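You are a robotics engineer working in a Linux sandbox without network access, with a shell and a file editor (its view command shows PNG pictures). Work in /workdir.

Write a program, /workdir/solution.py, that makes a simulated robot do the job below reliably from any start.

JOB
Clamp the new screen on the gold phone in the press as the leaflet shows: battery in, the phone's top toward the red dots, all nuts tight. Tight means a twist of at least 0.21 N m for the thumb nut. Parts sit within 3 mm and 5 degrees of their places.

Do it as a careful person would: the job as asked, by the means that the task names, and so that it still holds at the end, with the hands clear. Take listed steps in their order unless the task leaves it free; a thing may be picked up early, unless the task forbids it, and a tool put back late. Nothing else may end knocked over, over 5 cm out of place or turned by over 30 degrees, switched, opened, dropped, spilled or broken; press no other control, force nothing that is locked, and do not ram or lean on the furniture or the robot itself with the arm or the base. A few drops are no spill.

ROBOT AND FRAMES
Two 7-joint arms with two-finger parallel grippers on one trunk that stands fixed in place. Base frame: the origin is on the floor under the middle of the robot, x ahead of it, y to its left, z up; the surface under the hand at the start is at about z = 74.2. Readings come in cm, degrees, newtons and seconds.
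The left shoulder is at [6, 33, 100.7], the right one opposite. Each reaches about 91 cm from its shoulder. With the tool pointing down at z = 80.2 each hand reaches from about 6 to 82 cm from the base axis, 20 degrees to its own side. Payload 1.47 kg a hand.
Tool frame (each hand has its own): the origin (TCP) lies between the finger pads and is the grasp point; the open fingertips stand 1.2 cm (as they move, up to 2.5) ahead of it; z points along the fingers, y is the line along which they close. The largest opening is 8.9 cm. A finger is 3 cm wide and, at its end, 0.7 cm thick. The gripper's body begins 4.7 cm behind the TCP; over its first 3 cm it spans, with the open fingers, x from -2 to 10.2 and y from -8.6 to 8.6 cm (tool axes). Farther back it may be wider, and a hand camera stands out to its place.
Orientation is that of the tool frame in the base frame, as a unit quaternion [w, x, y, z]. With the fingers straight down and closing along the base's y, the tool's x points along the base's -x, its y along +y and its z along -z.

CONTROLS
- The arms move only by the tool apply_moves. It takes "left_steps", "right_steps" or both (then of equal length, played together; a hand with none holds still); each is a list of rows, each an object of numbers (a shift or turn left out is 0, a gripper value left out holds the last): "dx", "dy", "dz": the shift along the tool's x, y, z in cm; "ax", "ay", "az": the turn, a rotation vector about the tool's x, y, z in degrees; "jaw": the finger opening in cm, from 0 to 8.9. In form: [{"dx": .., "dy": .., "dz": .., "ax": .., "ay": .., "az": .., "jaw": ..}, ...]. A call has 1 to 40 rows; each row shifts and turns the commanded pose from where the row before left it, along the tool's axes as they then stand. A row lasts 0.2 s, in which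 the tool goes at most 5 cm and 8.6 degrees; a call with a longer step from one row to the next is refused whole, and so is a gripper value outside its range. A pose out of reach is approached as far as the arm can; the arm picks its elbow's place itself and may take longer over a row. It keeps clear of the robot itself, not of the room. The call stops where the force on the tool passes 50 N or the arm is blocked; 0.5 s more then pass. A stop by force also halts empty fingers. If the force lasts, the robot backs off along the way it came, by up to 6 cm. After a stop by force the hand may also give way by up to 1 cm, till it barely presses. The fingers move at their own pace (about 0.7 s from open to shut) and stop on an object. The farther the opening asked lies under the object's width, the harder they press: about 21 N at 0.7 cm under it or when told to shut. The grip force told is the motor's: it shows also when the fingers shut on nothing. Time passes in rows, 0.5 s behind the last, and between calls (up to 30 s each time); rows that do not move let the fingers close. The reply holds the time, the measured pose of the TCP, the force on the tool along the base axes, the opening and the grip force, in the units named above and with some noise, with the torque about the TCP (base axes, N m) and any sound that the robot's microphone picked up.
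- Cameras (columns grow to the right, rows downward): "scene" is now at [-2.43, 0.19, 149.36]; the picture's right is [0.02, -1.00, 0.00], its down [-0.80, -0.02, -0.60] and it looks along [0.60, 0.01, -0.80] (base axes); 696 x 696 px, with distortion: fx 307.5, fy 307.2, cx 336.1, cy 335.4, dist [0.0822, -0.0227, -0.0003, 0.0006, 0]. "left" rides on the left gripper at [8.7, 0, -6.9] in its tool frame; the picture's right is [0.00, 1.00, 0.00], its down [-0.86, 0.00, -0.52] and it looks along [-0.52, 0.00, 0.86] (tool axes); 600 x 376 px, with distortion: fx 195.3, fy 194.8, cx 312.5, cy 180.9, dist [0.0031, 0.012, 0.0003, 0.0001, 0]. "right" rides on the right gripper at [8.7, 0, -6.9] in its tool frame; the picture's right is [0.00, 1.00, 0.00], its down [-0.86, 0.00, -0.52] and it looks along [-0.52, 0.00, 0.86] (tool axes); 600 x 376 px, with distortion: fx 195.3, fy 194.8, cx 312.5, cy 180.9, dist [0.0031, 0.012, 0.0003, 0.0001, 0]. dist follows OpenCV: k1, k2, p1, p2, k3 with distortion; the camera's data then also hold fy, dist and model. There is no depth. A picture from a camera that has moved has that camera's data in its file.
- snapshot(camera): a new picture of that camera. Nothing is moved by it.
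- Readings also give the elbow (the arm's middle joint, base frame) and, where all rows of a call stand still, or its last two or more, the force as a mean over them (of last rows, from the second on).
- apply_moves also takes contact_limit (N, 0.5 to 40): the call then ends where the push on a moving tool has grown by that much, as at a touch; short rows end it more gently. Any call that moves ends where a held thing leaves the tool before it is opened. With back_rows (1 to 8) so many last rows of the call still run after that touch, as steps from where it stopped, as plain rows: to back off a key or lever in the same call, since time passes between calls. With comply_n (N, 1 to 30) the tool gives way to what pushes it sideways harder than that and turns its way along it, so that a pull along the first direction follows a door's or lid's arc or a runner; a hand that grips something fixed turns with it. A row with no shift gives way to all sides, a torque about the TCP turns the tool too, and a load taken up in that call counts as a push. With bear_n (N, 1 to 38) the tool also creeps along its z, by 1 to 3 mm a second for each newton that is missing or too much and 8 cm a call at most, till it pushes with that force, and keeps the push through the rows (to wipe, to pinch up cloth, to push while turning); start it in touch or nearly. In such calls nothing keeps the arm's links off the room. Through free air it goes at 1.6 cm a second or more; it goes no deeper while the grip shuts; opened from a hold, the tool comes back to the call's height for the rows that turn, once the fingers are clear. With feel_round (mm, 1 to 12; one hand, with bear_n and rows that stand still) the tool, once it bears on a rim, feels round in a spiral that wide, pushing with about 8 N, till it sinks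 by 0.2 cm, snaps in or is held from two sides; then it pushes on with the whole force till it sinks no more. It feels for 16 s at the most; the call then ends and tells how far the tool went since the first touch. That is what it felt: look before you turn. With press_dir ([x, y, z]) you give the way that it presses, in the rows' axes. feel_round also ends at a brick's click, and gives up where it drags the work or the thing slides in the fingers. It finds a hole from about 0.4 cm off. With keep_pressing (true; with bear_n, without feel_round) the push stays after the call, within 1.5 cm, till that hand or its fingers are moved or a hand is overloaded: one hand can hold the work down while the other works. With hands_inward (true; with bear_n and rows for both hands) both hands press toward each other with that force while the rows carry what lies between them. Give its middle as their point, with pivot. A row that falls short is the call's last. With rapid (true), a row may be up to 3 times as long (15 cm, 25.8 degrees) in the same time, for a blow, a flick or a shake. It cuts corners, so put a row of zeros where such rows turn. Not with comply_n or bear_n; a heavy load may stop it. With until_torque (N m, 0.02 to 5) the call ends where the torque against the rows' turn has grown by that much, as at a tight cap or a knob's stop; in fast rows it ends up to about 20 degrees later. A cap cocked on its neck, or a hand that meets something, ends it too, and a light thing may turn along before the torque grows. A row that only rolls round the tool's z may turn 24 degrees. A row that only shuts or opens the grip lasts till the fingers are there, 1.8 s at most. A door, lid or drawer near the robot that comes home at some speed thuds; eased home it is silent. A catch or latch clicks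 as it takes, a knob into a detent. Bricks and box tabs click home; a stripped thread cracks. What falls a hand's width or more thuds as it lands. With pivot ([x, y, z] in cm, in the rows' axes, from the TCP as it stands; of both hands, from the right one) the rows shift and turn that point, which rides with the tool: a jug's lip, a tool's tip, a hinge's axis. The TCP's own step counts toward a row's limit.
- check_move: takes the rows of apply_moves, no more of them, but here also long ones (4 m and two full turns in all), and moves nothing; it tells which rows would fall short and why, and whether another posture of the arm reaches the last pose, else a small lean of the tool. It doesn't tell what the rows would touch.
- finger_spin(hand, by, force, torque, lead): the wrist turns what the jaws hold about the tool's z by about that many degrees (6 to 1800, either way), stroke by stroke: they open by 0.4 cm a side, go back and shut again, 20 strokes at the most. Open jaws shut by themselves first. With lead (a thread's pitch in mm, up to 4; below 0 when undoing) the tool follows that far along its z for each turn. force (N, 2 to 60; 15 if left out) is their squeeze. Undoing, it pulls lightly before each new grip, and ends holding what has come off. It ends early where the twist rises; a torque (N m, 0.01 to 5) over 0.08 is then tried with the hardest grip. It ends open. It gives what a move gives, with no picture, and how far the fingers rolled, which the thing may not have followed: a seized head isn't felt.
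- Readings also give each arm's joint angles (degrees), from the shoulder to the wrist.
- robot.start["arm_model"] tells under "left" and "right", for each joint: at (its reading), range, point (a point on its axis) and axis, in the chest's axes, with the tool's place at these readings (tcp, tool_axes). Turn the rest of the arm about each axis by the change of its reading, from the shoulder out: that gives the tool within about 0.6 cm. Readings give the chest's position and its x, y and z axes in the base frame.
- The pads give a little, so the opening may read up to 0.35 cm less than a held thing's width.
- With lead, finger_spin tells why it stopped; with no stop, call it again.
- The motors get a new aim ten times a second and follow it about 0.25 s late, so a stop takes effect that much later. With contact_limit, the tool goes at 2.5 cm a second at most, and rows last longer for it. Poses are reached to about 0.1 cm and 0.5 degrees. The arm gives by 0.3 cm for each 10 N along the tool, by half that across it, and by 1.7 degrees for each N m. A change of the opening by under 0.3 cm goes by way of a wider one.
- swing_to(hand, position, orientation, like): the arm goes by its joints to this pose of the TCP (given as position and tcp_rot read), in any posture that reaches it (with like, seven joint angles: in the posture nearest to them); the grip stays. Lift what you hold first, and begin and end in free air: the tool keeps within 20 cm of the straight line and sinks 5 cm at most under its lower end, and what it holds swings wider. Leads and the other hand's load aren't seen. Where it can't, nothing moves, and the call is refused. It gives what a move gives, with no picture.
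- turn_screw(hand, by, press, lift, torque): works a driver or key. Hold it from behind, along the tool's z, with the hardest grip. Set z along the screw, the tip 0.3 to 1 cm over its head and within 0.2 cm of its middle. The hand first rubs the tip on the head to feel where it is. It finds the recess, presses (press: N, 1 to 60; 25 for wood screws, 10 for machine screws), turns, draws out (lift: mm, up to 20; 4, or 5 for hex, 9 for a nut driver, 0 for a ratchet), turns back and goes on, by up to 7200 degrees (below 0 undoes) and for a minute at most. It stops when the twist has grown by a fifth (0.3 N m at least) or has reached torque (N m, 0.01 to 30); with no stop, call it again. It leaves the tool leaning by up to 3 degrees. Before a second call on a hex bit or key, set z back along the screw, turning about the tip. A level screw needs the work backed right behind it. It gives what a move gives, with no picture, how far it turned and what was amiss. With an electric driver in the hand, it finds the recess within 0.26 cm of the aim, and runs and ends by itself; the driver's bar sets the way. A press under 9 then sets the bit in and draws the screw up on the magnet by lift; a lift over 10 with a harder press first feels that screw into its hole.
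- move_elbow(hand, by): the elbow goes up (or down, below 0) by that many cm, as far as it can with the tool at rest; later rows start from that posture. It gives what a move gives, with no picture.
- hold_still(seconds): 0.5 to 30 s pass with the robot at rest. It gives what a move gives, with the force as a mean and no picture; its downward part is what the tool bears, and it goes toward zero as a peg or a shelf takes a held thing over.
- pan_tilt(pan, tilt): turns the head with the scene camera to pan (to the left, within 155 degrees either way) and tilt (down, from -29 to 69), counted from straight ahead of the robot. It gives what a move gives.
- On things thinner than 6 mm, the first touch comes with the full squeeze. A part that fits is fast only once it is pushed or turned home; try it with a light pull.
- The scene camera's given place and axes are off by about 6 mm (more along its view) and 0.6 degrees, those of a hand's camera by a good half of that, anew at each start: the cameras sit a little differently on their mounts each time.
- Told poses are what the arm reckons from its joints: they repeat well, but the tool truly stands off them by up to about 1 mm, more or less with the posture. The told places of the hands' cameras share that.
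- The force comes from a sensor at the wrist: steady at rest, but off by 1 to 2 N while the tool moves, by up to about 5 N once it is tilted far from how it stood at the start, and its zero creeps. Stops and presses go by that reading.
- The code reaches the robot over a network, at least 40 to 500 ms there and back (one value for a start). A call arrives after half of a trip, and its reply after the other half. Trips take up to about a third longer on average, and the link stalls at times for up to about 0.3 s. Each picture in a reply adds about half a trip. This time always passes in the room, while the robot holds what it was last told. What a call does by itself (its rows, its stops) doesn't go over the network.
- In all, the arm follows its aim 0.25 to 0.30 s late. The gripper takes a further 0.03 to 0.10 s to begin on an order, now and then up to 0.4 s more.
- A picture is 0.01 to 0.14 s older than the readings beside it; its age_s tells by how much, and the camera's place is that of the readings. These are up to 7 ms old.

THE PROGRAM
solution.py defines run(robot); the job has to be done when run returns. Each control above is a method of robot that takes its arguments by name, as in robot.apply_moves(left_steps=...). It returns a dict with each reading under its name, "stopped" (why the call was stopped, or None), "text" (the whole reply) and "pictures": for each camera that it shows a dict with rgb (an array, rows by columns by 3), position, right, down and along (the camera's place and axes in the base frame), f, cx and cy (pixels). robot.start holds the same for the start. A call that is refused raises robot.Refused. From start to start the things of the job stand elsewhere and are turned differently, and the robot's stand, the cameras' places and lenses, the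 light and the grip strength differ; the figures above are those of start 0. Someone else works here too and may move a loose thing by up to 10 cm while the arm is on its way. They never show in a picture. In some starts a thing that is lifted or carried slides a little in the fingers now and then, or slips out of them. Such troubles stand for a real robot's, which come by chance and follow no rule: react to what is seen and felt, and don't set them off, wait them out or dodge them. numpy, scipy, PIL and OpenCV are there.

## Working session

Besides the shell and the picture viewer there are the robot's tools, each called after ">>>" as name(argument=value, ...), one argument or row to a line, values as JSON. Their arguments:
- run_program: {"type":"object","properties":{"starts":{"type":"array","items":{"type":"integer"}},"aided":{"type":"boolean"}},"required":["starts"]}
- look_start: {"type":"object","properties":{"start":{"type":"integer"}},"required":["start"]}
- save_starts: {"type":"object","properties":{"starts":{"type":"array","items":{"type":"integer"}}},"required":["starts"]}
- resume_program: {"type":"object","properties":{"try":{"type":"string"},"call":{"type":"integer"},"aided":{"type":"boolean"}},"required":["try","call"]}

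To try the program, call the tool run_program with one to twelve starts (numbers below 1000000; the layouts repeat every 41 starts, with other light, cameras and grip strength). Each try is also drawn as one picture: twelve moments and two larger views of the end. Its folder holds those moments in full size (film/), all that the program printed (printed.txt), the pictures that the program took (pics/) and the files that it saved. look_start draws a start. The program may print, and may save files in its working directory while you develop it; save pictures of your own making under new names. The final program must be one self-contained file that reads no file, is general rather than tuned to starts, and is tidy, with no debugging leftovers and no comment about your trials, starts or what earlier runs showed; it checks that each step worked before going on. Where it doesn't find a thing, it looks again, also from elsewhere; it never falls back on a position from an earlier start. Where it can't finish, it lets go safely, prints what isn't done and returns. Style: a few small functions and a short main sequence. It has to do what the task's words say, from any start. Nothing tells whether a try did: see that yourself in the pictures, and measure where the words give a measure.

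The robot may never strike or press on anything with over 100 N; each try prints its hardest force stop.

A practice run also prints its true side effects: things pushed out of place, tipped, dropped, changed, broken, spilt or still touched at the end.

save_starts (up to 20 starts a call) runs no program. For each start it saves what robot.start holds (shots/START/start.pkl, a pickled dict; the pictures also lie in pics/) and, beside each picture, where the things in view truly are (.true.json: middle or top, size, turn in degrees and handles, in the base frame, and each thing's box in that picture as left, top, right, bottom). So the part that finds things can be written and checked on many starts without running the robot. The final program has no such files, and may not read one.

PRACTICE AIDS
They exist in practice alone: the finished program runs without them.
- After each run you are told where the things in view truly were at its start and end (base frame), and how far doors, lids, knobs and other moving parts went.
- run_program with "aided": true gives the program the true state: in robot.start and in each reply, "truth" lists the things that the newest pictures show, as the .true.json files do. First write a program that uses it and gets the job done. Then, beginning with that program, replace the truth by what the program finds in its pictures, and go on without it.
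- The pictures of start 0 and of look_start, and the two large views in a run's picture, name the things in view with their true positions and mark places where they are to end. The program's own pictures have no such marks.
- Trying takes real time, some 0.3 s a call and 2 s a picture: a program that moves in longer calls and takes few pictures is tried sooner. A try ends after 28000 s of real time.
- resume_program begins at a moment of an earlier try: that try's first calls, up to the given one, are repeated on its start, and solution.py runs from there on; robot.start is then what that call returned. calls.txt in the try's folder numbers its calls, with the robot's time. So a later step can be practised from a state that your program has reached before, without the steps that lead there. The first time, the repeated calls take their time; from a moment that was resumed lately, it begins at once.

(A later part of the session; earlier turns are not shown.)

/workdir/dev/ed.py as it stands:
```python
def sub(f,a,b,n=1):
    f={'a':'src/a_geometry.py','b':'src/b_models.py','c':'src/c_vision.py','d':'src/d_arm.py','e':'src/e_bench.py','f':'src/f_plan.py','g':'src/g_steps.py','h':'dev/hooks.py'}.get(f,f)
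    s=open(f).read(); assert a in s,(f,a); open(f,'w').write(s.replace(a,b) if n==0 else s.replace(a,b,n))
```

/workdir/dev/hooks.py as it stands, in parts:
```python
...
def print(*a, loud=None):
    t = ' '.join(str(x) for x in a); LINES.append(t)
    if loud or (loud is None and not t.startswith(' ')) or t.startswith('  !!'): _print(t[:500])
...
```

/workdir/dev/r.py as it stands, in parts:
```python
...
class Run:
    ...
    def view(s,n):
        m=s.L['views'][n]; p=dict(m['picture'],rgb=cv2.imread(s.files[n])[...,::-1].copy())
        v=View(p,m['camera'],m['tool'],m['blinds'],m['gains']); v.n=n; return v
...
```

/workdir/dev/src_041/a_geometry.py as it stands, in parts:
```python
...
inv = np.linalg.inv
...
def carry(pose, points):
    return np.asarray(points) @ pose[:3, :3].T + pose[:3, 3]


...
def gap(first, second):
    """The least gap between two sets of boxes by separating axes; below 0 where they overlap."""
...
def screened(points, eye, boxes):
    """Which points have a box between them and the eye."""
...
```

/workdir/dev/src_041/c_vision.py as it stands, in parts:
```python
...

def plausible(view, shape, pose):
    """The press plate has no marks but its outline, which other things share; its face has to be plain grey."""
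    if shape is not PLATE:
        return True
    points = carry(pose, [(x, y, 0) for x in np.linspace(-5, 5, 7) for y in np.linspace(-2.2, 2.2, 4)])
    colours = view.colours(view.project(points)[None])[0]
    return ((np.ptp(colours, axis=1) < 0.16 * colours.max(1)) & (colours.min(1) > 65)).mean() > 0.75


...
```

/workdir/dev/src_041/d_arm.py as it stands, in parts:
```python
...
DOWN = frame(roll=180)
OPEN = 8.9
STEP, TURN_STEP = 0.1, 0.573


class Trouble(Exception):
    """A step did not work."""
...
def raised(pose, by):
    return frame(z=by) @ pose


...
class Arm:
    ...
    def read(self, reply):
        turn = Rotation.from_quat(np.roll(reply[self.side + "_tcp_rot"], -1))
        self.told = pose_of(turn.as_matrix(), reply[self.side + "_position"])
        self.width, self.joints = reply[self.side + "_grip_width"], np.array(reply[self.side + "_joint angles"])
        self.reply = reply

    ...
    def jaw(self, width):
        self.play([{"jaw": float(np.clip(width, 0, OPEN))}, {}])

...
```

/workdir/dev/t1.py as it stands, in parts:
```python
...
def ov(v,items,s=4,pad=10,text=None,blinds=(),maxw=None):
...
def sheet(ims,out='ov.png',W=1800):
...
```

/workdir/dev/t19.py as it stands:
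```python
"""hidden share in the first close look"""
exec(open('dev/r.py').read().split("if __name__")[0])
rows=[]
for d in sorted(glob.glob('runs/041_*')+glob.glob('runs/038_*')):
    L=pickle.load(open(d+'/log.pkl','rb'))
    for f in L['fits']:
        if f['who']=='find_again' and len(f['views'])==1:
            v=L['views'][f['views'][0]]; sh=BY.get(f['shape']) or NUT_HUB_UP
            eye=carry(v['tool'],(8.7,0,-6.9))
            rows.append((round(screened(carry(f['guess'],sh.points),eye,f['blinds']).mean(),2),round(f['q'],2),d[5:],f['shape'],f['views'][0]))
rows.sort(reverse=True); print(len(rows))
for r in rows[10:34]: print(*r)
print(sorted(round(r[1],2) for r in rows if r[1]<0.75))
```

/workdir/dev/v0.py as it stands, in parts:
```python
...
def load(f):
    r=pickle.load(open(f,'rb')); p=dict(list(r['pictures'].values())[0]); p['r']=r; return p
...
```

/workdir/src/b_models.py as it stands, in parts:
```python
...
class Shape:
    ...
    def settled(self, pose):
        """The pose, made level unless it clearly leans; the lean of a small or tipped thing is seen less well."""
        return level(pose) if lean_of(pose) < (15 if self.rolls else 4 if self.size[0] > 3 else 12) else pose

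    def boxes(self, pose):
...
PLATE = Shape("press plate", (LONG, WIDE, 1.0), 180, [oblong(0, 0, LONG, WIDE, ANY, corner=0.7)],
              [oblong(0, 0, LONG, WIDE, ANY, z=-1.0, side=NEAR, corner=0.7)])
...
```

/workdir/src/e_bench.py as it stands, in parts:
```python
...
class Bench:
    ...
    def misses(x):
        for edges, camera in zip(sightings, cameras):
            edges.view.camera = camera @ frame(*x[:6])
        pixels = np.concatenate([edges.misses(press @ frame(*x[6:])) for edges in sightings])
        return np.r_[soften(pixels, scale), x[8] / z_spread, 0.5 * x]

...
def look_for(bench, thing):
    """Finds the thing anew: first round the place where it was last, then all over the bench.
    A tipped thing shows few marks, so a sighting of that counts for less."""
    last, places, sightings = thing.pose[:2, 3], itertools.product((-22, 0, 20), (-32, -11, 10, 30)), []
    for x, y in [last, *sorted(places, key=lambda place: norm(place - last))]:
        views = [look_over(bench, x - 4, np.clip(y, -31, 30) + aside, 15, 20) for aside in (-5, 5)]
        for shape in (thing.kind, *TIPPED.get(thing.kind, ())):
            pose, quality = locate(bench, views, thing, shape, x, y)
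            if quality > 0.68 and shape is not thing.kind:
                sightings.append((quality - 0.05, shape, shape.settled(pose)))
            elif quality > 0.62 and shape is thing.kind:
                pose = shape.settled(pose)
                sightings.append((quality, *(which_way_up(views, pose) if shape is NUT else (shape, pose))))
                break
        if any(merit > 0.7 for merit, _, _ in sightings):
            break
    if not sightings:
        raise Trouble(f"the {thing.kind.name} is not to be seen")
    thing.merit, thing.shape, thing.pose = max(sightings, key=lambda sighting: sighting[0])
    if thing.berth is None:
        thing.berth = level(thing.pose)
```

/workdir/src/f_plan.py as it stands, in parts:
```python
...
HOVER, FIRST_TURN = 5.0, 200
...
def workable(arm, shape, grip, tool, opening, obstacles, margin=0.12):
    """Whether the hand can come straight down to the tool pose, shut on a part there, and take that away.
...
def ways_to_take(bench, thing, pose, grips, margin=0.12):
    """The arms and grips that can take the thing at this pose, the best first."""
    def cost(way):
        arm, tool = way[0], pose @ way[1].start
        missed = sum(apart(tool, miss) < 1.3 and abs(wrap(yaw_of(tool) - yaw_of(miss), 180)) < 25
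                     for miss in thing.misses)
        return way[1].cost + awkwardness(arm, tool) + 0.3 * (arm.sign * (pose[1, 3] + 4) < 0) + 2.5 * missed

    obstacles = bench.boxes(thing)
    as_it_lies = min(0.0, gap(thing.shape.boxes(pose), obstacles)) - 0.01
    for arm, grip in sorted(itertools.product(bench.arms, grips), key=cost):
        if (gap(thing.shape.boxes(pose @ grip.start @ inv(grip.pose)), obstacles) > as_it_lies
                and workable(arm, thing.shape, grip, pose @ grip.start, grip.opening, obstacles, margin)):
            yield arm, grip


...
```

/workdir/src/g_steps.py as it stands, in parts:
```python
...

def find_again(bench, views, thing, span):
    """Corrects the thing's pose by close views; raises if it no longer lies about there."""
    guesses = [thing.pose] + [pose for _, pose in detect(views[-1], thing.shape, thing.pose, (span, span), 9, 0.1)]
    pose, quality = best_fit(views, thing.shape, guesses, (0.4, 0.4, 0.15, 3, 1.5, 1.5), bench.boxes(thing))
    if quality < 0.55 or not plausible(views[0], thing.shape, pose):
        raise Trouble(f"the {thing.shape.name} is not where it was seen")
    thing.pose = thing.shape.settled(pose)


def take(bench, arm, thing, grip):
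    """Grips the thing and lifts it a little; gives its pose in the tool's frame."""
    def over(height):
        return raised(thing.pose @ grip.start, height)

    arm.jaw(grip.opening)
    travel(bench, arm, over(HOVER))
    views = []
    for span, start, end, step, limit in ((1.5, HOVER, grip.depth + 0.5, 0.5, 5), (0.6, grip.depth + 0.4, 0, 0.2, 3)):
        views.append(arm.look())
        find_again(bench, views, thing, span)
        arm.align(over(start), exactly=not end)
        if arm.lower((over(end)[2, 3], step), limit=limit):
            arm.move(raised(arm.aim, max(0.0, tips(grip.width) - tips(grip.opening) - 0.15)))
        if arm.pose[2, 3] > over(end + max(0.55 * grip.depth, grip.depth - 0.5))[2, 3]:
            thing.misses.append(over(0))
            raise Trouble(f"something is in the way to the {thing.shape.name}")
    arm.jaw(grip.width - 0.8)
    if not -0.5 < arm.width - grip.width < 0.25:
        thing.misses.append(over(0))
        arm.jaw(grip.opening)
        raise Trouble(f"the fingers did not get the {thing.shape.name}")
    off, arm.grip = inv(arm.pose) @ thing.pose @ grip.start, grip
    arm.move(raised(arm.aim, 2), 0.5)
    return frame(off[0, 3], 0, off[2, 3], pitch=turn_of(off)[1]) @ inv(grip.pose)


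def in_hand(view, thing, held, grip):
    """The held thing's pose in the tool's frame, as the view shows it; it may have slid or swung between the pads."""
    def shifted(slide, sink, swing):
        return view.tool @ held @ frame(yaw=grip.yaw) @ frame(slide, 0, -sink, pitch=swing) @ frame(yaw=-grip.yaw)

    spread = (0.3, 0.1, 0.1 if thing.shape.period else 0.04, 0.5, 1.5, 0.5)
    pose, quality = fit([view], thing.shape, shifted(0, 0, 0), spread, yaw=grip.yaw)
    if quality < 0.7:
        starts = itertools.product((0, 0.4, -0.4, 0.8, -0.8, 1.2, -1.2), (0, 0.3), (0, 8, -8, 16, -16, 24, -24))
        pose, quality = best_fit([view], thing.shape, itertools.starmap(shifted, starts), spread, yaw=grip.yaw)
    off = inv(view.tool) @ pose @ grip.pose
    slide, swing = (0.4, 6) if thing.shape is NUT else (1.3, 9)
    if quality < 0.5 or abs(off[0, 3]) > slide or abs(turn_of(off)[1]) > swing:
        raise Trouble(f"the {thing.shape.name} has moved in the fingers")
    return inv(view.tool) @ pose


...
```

```bash
cd /workdir && cat > /tmp/e.py <<'E'
exec(open('dev/ed.py').read())
sub('d','''OPEN = 8.9
''','''OPEN = 8.9
LENS = (8.7, 0, -6.9)
''')
sub('f','''    """The arms and grips that can take the thing at this pose, the best first."""
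''','''    """The arms and grips that can take the thing at this pose, the best first. The less the margin, the nearer
    the hand may come to other things, and the more of the thing these may hide from its camera."""
''')
sub('f','''        if (gap(thing.shape.boxes(pose @ grip.start @ inv(grip.pose)), obstacles) > as_it_lies
                and workable(arm, thing.shape, grip, pose @ grip.start, grip.opening, obstacles, margin)):
''','''        tool = pose @ grip.start
        hidden = screened(carry(pose, thing.shape.points), carry(raised(tool, HOVER), LENS), obstacles).mean()
        if (hidden < 0.4 - margin and gap(thing.shape.boxes(tool @ inv(grip.pose)), obstacles) > as_it_lies
                and workable(arm, thing.shape, grip, tool, grip.opening, obstacles, margin)):
''')
sub('g','''def find_again(bench, views, thing, span):
    """Corrects the thing's pose by close views; raises if it no longer lies about there."""''','''def find_again(bench, views, thing, span):
    """Corrects the thing's pose by close views; tells whether it still lies about there."""''')
sub('g','''    if quality < 0.55 or not plausible(views[0], thing.shape, pose):
        raise Trouble(f"the {thing.shape.name} is not where it was seen")
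    thing.pose = thing.shape.settled(pose)
''','''    if found := quality > 0.55 and plausible(views[0], thing.shape, pose):
        thing.pose = thing.shape.settled(pose)
    return found
''')
sub('g','''        return raised(thing.pose @ grip.start, height)

''','''        return raised(thing.pose @ grip.start, height)

    def missed(reason):
        thing.misses.append(over(0))
        return Trouble(reason)

''')
sub('g','''        find_again(bench, views, thing, span)
''','''        if not find_again(bench, views, thing, span):
            raise missed(f"the {thing.shape.name} is not where it was seen")
''')
sub('g','''            thing.misses.append(over(0))
            raise Trouble(f"something is in the way to the {thing.shape.name}")''','''            raise missed(f"something is in the way to the {thing.shape.name}")''')
sub('g','''        thing.misses.append(over(0))
        arm.jaw(grip.opening)
        raise Trouble(f"the fingers did not get the {thing.shape.name}")''','''        arm.jaw(grip.opening)
        raise missed(f"the fingers did not get the {thing.shape.name}")''')
E
python /tmp/e.py; sed -i 's/^for r in rows\[10:34\].*/[print(*r) for r in sorted(rows,key=lambda r:r[1]) if 0.45<r[1]<0.73]/; $d' dev/t19.py; python dev/t19.py; grep -n "== step 11" runs/041_start100/log.txt; python dev/build.py resume 41_100 11 until 14
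```

```text
520
0.0 0.5 038_start43 rubber buffer on its rim 449
0.0 0.5 038_start43 rubber buffer on its rim 380
0.0 0.58 041_start98 press plate 240
0.0 0.58 038_start51 press plate 261
0.0 0.62 038_start58 press plate 282
0.0 0.64 038_start42 rubber buffer on its rim 462
0.0 0.66 038_start51 rubber buffer 330
0.0 0.66 038_start43 press plate 251
0.0 0.68 041_start82 press plate 248
0.0 0.71 038_start43 rubber buffer on its rim 395
0.0 0.72 041_start95 press plate 245
0.0 0.72 041_start88 press plate 319
444: == step 11 rubber buffer call 361 t 663/628 real 856
resume runs/041_start100 call 361
1533 lines
```

>>> resume_program(
  try="runs/041_start100",
  call=361,
)

```text
start 100: the program ran to its end; ended at 809 s after 80 calls; force stops 0; side effects: none; picture: runs/042_start100/film.png
truly, at the start (base frame, cm): end stop middle [74.3, -31.0, 75.3], turned -5.0 degrees; end stop middle [38.1, 3.8, 75.1], turned 137.0 degrees; silicone pad middle [52.5, 22.0, 75.8], turned -96.0 degrees; silicone pad middle [68.4, 20.2, 75.8], turned -96.0 degrees; open phone middle [53.5, 30.9, 75.8], turned -96.0 degrees; flat battery pack middle [54.5, 39.9, 75.7], turned -96.0 degrees; new screen middle [69.4, 29.2, 75.6], turned -96.0 degrees; press plate middle [70.4, 38.1, 76.0], turned -96.0 degrees; clamp bar middle [56.0, -27.3, 74.8], turned -13.0 degrees; clamp bar middle [68.7, -11.9, 74.8], turned -109.0 degrees; rubber buffer middle [71.8, -24.3, 74.7], turned -44.0 degrees; rubber buffer middle [53.3, -3.3, 74.7], turned 35.0 degrees; rubber buffer middle [71.1, 0.6, 74.7], turned -34.0 degrees; rubber buffer middle [47.8, 5.4, 74.7], turned 113.0 degrees; thumb nut middle [51.6, -34.9, 74.9], turned -121.0 degrees; thumb nut middle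 [34.2, -8.3, 74.7], turned 0.0 degrees
truly, at the end (base frame, cm): end stop middle [51.1, 4.5, 76.5], turned 90.0 degrees; end stop middle [64.9, 4.5, 76.5], turned -90.0 degrees; silicone pad middle [58.0, 4.5, 75.6], turned -90.0 degrees; silicone pad middle [58.1, 4.5, 77.1], turned -90.0 degrees; open phone middle [58.0, 4.5, 76.2], turned -90.0 degrees; new screen middle [58.1, 4.5, 76.7], turned -90.0 degrees; press plate middle [58.1, 4.5, 77.8], turned -90.0 degrees; clamp bar middle [54.2, 4.5, 78.9], turned 90.0 degrees; clamp bar middle [61.8, 4.5, 78.9], turned -90.0 degrees; rubber buffer middle [54.2, 9.4, 80.0], turned -28.0 degrees; rubber buffer middle [54.3, -0.3, 80.0], turned 106.0 degrees; rubber buffer middle [61.7, 9.3, 80.0], turned -36.0 degrees; rubber buffer middle [61.9, -0.3, 80.0], turned -82.0 degrees; thumb nut middle [51.6, -34.9, 74.9], turned -121.0 degrees; thumb nut middle [34.2, -8.3, 74.7], turned 0.0 degrees; thumb nut middle [47.8, -6.3, 74.9], turned -164.0 degrees
The job is not done: until. Not yet in place: thumb nut, thumb nut, thumb nut, thumb nut.
end call 441 real 195
```

```bash
cd /workdir && python - <<'E'
exec(open('/workdir/dev/r.py').read().split("if __name__")[0])
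ims=[]
for r,n in (('41_98',240),('38_51',261),('38_58',282),('38_43',251)):
    R=Run(r)
    f=[f for f in R.fits if f['who']=='find_again' and f['views']==[n]][0]
    ims.append(ov(R.view(n),[(PLATE,f['pose'])],maxw=800,text=f"{r} {n} {f['q']:.2f}",blinds=list(f['blinds'])))
sheet(ims)
import collections
res=collections.defaultdict(list)
for d in sorted(glob.glob('runs/041_*')+glob.glob('runs/038_*')):
    for f in pickle.load(open(d+'/log.pkl','rb'))['fits']:
        if f['who'] in('find_again','in_hand','check_seat'): res[f['shape'],f['who'],len(f['views'])].append(round(float(f['q']),2))
for k in sorted(res): 
    if 'on its' not in k[0]: print(k,len(res[k]),sorted(q for q in res[k] if q>0.05)[:6])
E
```

```text
('battery', 'check_seat', 1) 24 [0.65, 0.74, 0.74, 0.74, 0.75, 0.77]
('battery', 'find_again', 1) 24 [0.93, 0.93, 0.98, 0.98, 0.98, 0.98]
('battery', 'find_again', 2) 24 [0.79, 0.92, 0.94, 0.96, 0.97, 0.97]
('battery', 'in_hand', 1) 22 [0.79, 0.82, 0.82, 0.82, 0.84, 0.84]
('clamp bar', 'check_seat', 1) 48 [0.87, 0.91, 0.91, 0.92, 0.94, 0.94]
('clamp bar', 'find_again', 1) 50 [0.78, 0.81, 0.81, 0.82, 0.83, 0.83]
('clamp bar', 'find_again', 2) 50 [0.46, 0.7, 0.8, 0.83, 0.83, 0.83]
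('clamp bar', 'in_hand', 1) 48 [0.83, 0.84, 0.86, 0.88, 0.89, 0.9]
('end stop', 'check_seat', 1) 48 [0.91, 0.93, 0.93, 0.93, 0.98, 0.98]
('end stop', 'find_again', 1) 54 [0.38, 0.93, 0.95, 0.97, 0.97, 0.97]
('end stop', 'find_again', 2) 52 [0.52, 0.93, 0.94, 0.95, 0.96, 0.96]
('end stop', 'in_hand', 1) 49 [0.24, 0.86, 0.86, 0.87, 0.87, 0.87]
('phone', 'check_seat', 1) 24 [0.71, 0.71, 0.73, 0.73, 0.73, 0.74]
('phone', 'find_again', 1) 28 [0.76, 0.76, 0.76, 0.76, 0.77, 0.77]
('phone', 'find_again', 2) 28 [0.69, 0.73, 0.76, 0.77, 0.77, 0.77]
('phone', 'in_hand', 1) 27 [0.68, 0.69, 0.69, 0.71, 0.71, 0.71]
('press plate', 'check_seat', 1) 24 [0.72, 0.8, 0.85, 0.9, 0.9, 0.93]
('press plate', 'find_again', 1) 24 [0.58, 0.58, 0.62, 0.66, 0.68, 0.72]
('press plate', 'find_again', 2) 24 [0.7, 0.71, 0.71, 0.74, 0.74, 0.78]
('press plate', 'in_hand', 1) 27 [0.57, 0.64, 0.69, 0.69, 0.72, 0.72]
('rubber buffer', 'check_seat', 1) 91 [0.88, 0.88, 0.88, 0.91, 0.92, 0.93]
('rubber buffer', 'find_again', 1) 119 [0.66, 0.75, 0.79, 0.79, 0.8, 0.8]
('rubber buffer', 'find_again', 2) 107 [0.45, 0.48, 0.73, 0.77, 0.78, 0.81]
('rubber buffer', 'in_hand', 1) 100 [0.48, 0.63, 0.64, 0.67, 0.68, 0.7]
('screen', 'check_seat', 1) 24 [0.95, 0.98, 0.99, 0.99, 0.99, 0.99]
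('screen', 'find_again', 1) 24 [0.84, 1.0, 1.0, 1.0, 1.0, 1.0]
('screen', 'find_again', 2) 24 [0.81, 0.83, 0.87, 0.9, 0.95, 0.97]
('screen', 'in_hand', 1) 26 [0.79, 0.79, 0.81, 0.83, 0.84, 0.86]
('silicone pad', 'check_seat', 1) 48 [0.83, 0.9, 0.93, 0.93, 0.93, 0.93]
('silicone pad', 'find_again', 1) 51 [1.0, 1.0, 1.0, 1.0, 1.0, 1.0]
('silicone pad', 'find_again', 2) 51 [0.74, 0.86, 0.88, 0.94, 0.95, 0.95]
('silicone pad', 'in_hand', 1) 96 [0.8, 0.85, 0.85, 0.85, 0.85, 0.87]
('thumb nut', 'check_seat', 1) 88 [0.82, 0.82, 0.82, 0.84, 0.84, 0.84]
('thumb nut', 'find_again', 1) 122 [0.89, 0.91, 0.91, 0.91, 0.93, 0.93]
('thumb nut', 'find_again', 2) 120 [0.93, 0.93, 0.94, 0.94, 0.95, 0.95]
('thumb nut', 'in_hand', 1) 88 [0.84, 0.86, 0.87, 0.89, 0.89, 0.89]
```

View /workdir/ov.png

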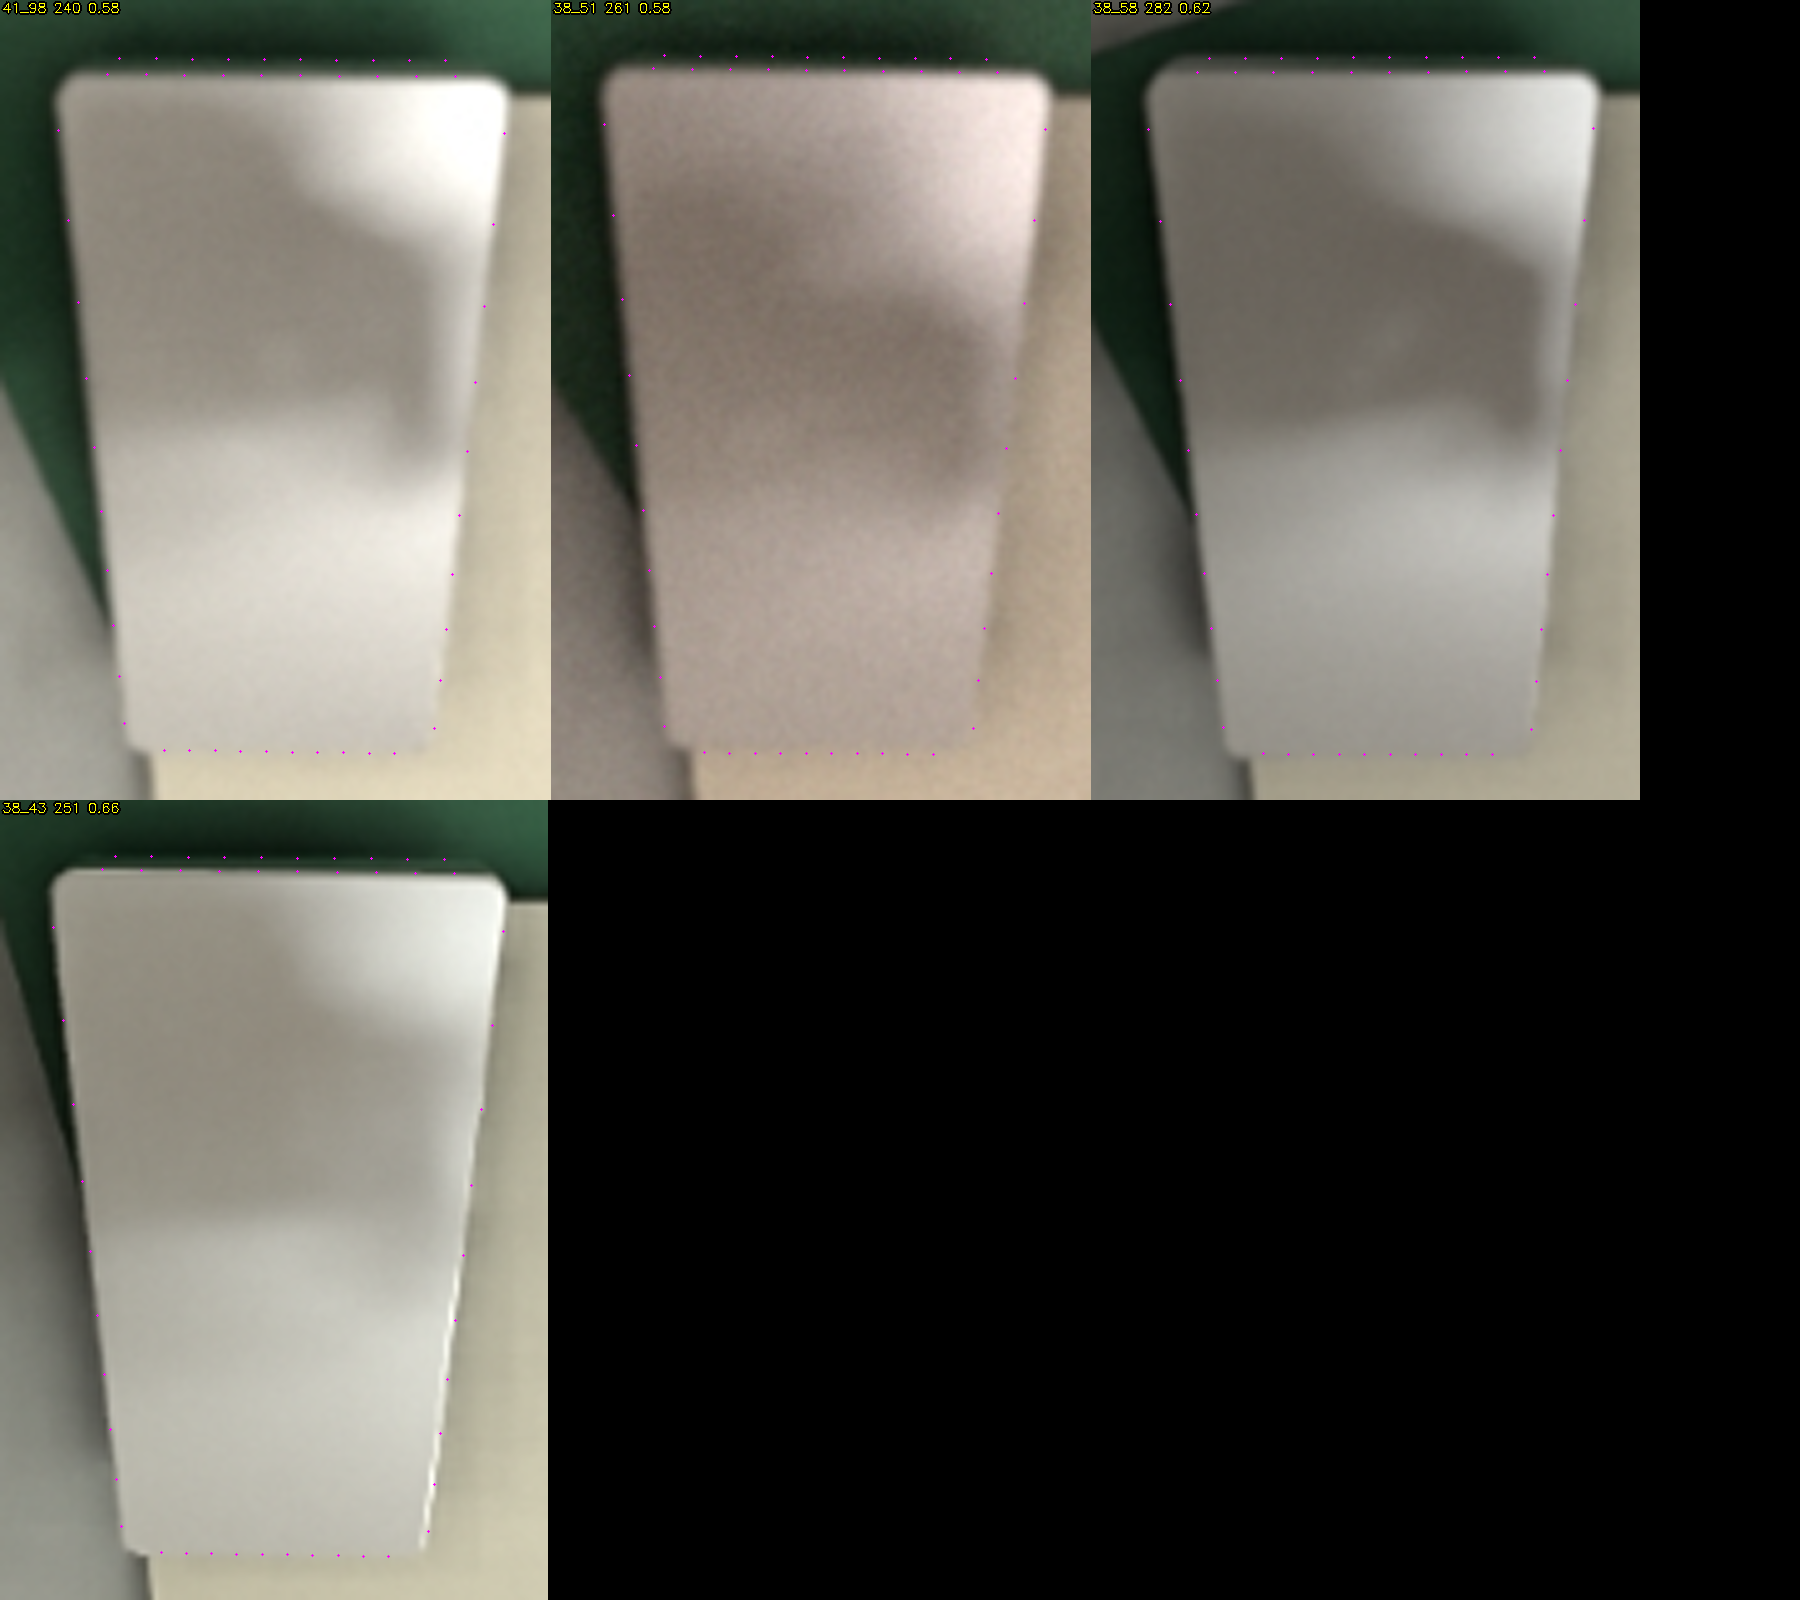

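```bash
cd /workdir && cat > /tmp/e.py <<'E'
exec(open('dev/ed.py').read())
sub('c','''def plausible(view, shape, pose):''','''def enough(shape, quality, needed):
    """Whether enough of the shape's edges agree; those of the press plate are faint against its board."""
    return quality > needed - 0.12 * (shape is PLATE)


def plausible(view, shape, pose):''')
sub('g','''quality > 0.55 and plausible(views[0]''','''enough(thing.shape, quality, 0.55) and plausible(views[0]''')
sub('g','''    if quality < 0.5 or abs(off[0, 3])''','''    if not enough(thing.shape, quality, 0.5) or abs(off[0, 3])''')
sub('e','''            elif quality > 0.62 and shape is thing.kind:''','''            elif enough(shape, quality, 0.62) and shape is thing.kind:''')
E
python /tmp/e.py; grep -h "stock press plate" runs/04[1]_*/log.txt runs/038_*/log.txt | awk '{print $NF}' | sort -n | tr '\n' ' '; echo; grep -B3 -h "!! insert: the rubber buffer has moved" runs/041_*/log.txt runs/038_*/log.txt | grep "in_hand" | cut -c1-170; grep -n "Trying again: the silicone pad does not sit" -B6 runs/041_start87/log.txt | cut -c1-170
```

```text
0.6 0.6 0.7 0.7 0.73 0.73 0.74 0.74 0.75 0.76 0.76 0.77 0.78 0.8 0.8 0.81 0.81 0.82 0.83 0.85 0.87 0.9 0.98 0.98 
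    fit in_hand [337] rubber buffer q0.63 [-3.81 -4.75  7.86 -0.08] d[-0.03  0.03 -0.02] [ 0.6 -2.6 -0. ]
    best in_hand [337] rubber buffer q0.94 [-4.01 -4.82  7.68 -0.25  9.11] d[-0.23 -0.04 -0.21] [ 2.1 -9.3 -0. ]
    fit in_hand [337] rubber buffer q0.67 [ 3.65  4.73  7.83 15.12] d[-0.08 -0.06 -0.01] [-1.6 -3.  -0. ]
    best in_hand [337] rubber buffer q0.98 [ 3.67  4.73  7.87 15.73 12.83] d[-0.06 -0.06  0.03] [ -6.1 -11.1   0. ]
    fit in_hand [352] rubber buffer q0.00 [-3.73 -4.75  7.85 14.91] d[0. 0. 0.] [-0. -0. -0.]
    best in_hand [352] rubber buffer q0.84 [-4.26 -4.97  7.96 14.89 13.31] d[-0.56 -0.07  0.12] [ -0.1 -13.2  -0. ]
    fit in_hand [376] rubber buffer q0.48 [-4.04 -4.76  7.95  0.13] d[-0.18  0.1  -0.04] [ 0.3 -0.8  0. ]
    best in_hand [376] rubber buffer q0.85 [-4.3  -4.85  7.79 -0.32 14.38] d[-0.44  0.   -0.2 ] [  3.6 -13.8  -0. ]
192-  inserted [ 0.1  -0.07  2.19 -0.02  0.49]
193-    #163 t275 l let_go/jaw [ 0.1  -0.06  2.2  -0.03  0.92] w6.61 g0.0 F[0.1, 0.3, 0.2] T[-0.04, 0.02, 0.0]
194-    #164 t277 l let_go/move/follow [ 0.11 -0.09  3.84 -0.03  0.92] w6.61 g0.0 F[-0.4, 0.3, 0.2] T[-0.04, -0.06, 0.0]
195-    #165 t278 l check_seat/move/follow [ 0.11 -0.03  6.99 -0.03  1.02] w6.61 g0.1 F[-0.4, 0.4, 0.4] T[-0.06, -0.06, 0.0]
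196-    fit press_in [166] press q0.57 [-0.03 -0.01 -0.01 -0.07] d[-0.03 -0.01 -0.01] [-0.  -0.  -0.1]
197-    fit check_seat [166] silicone pad q0.93 [ 0.26 -0.05  0.62  0.07] d[ 0.29 -0.04  0.13] [-0.2 -0.3  0.1]
198:Trying again: the silicone pad does not sit right
```

```bash
cd /workdir && python dev/build.py final && cp -r src dev/src_043 && cp solution.py dev/final_043.py && awk 'length>120{print FNR": "length}' solution.py; grep -n -i "pickle\|open(\|debug\|trial\|truth\|start [0-9]" solution.py; python -c "import solution; print('imports ok')"
```

```text
1415 lines
imports ok
```

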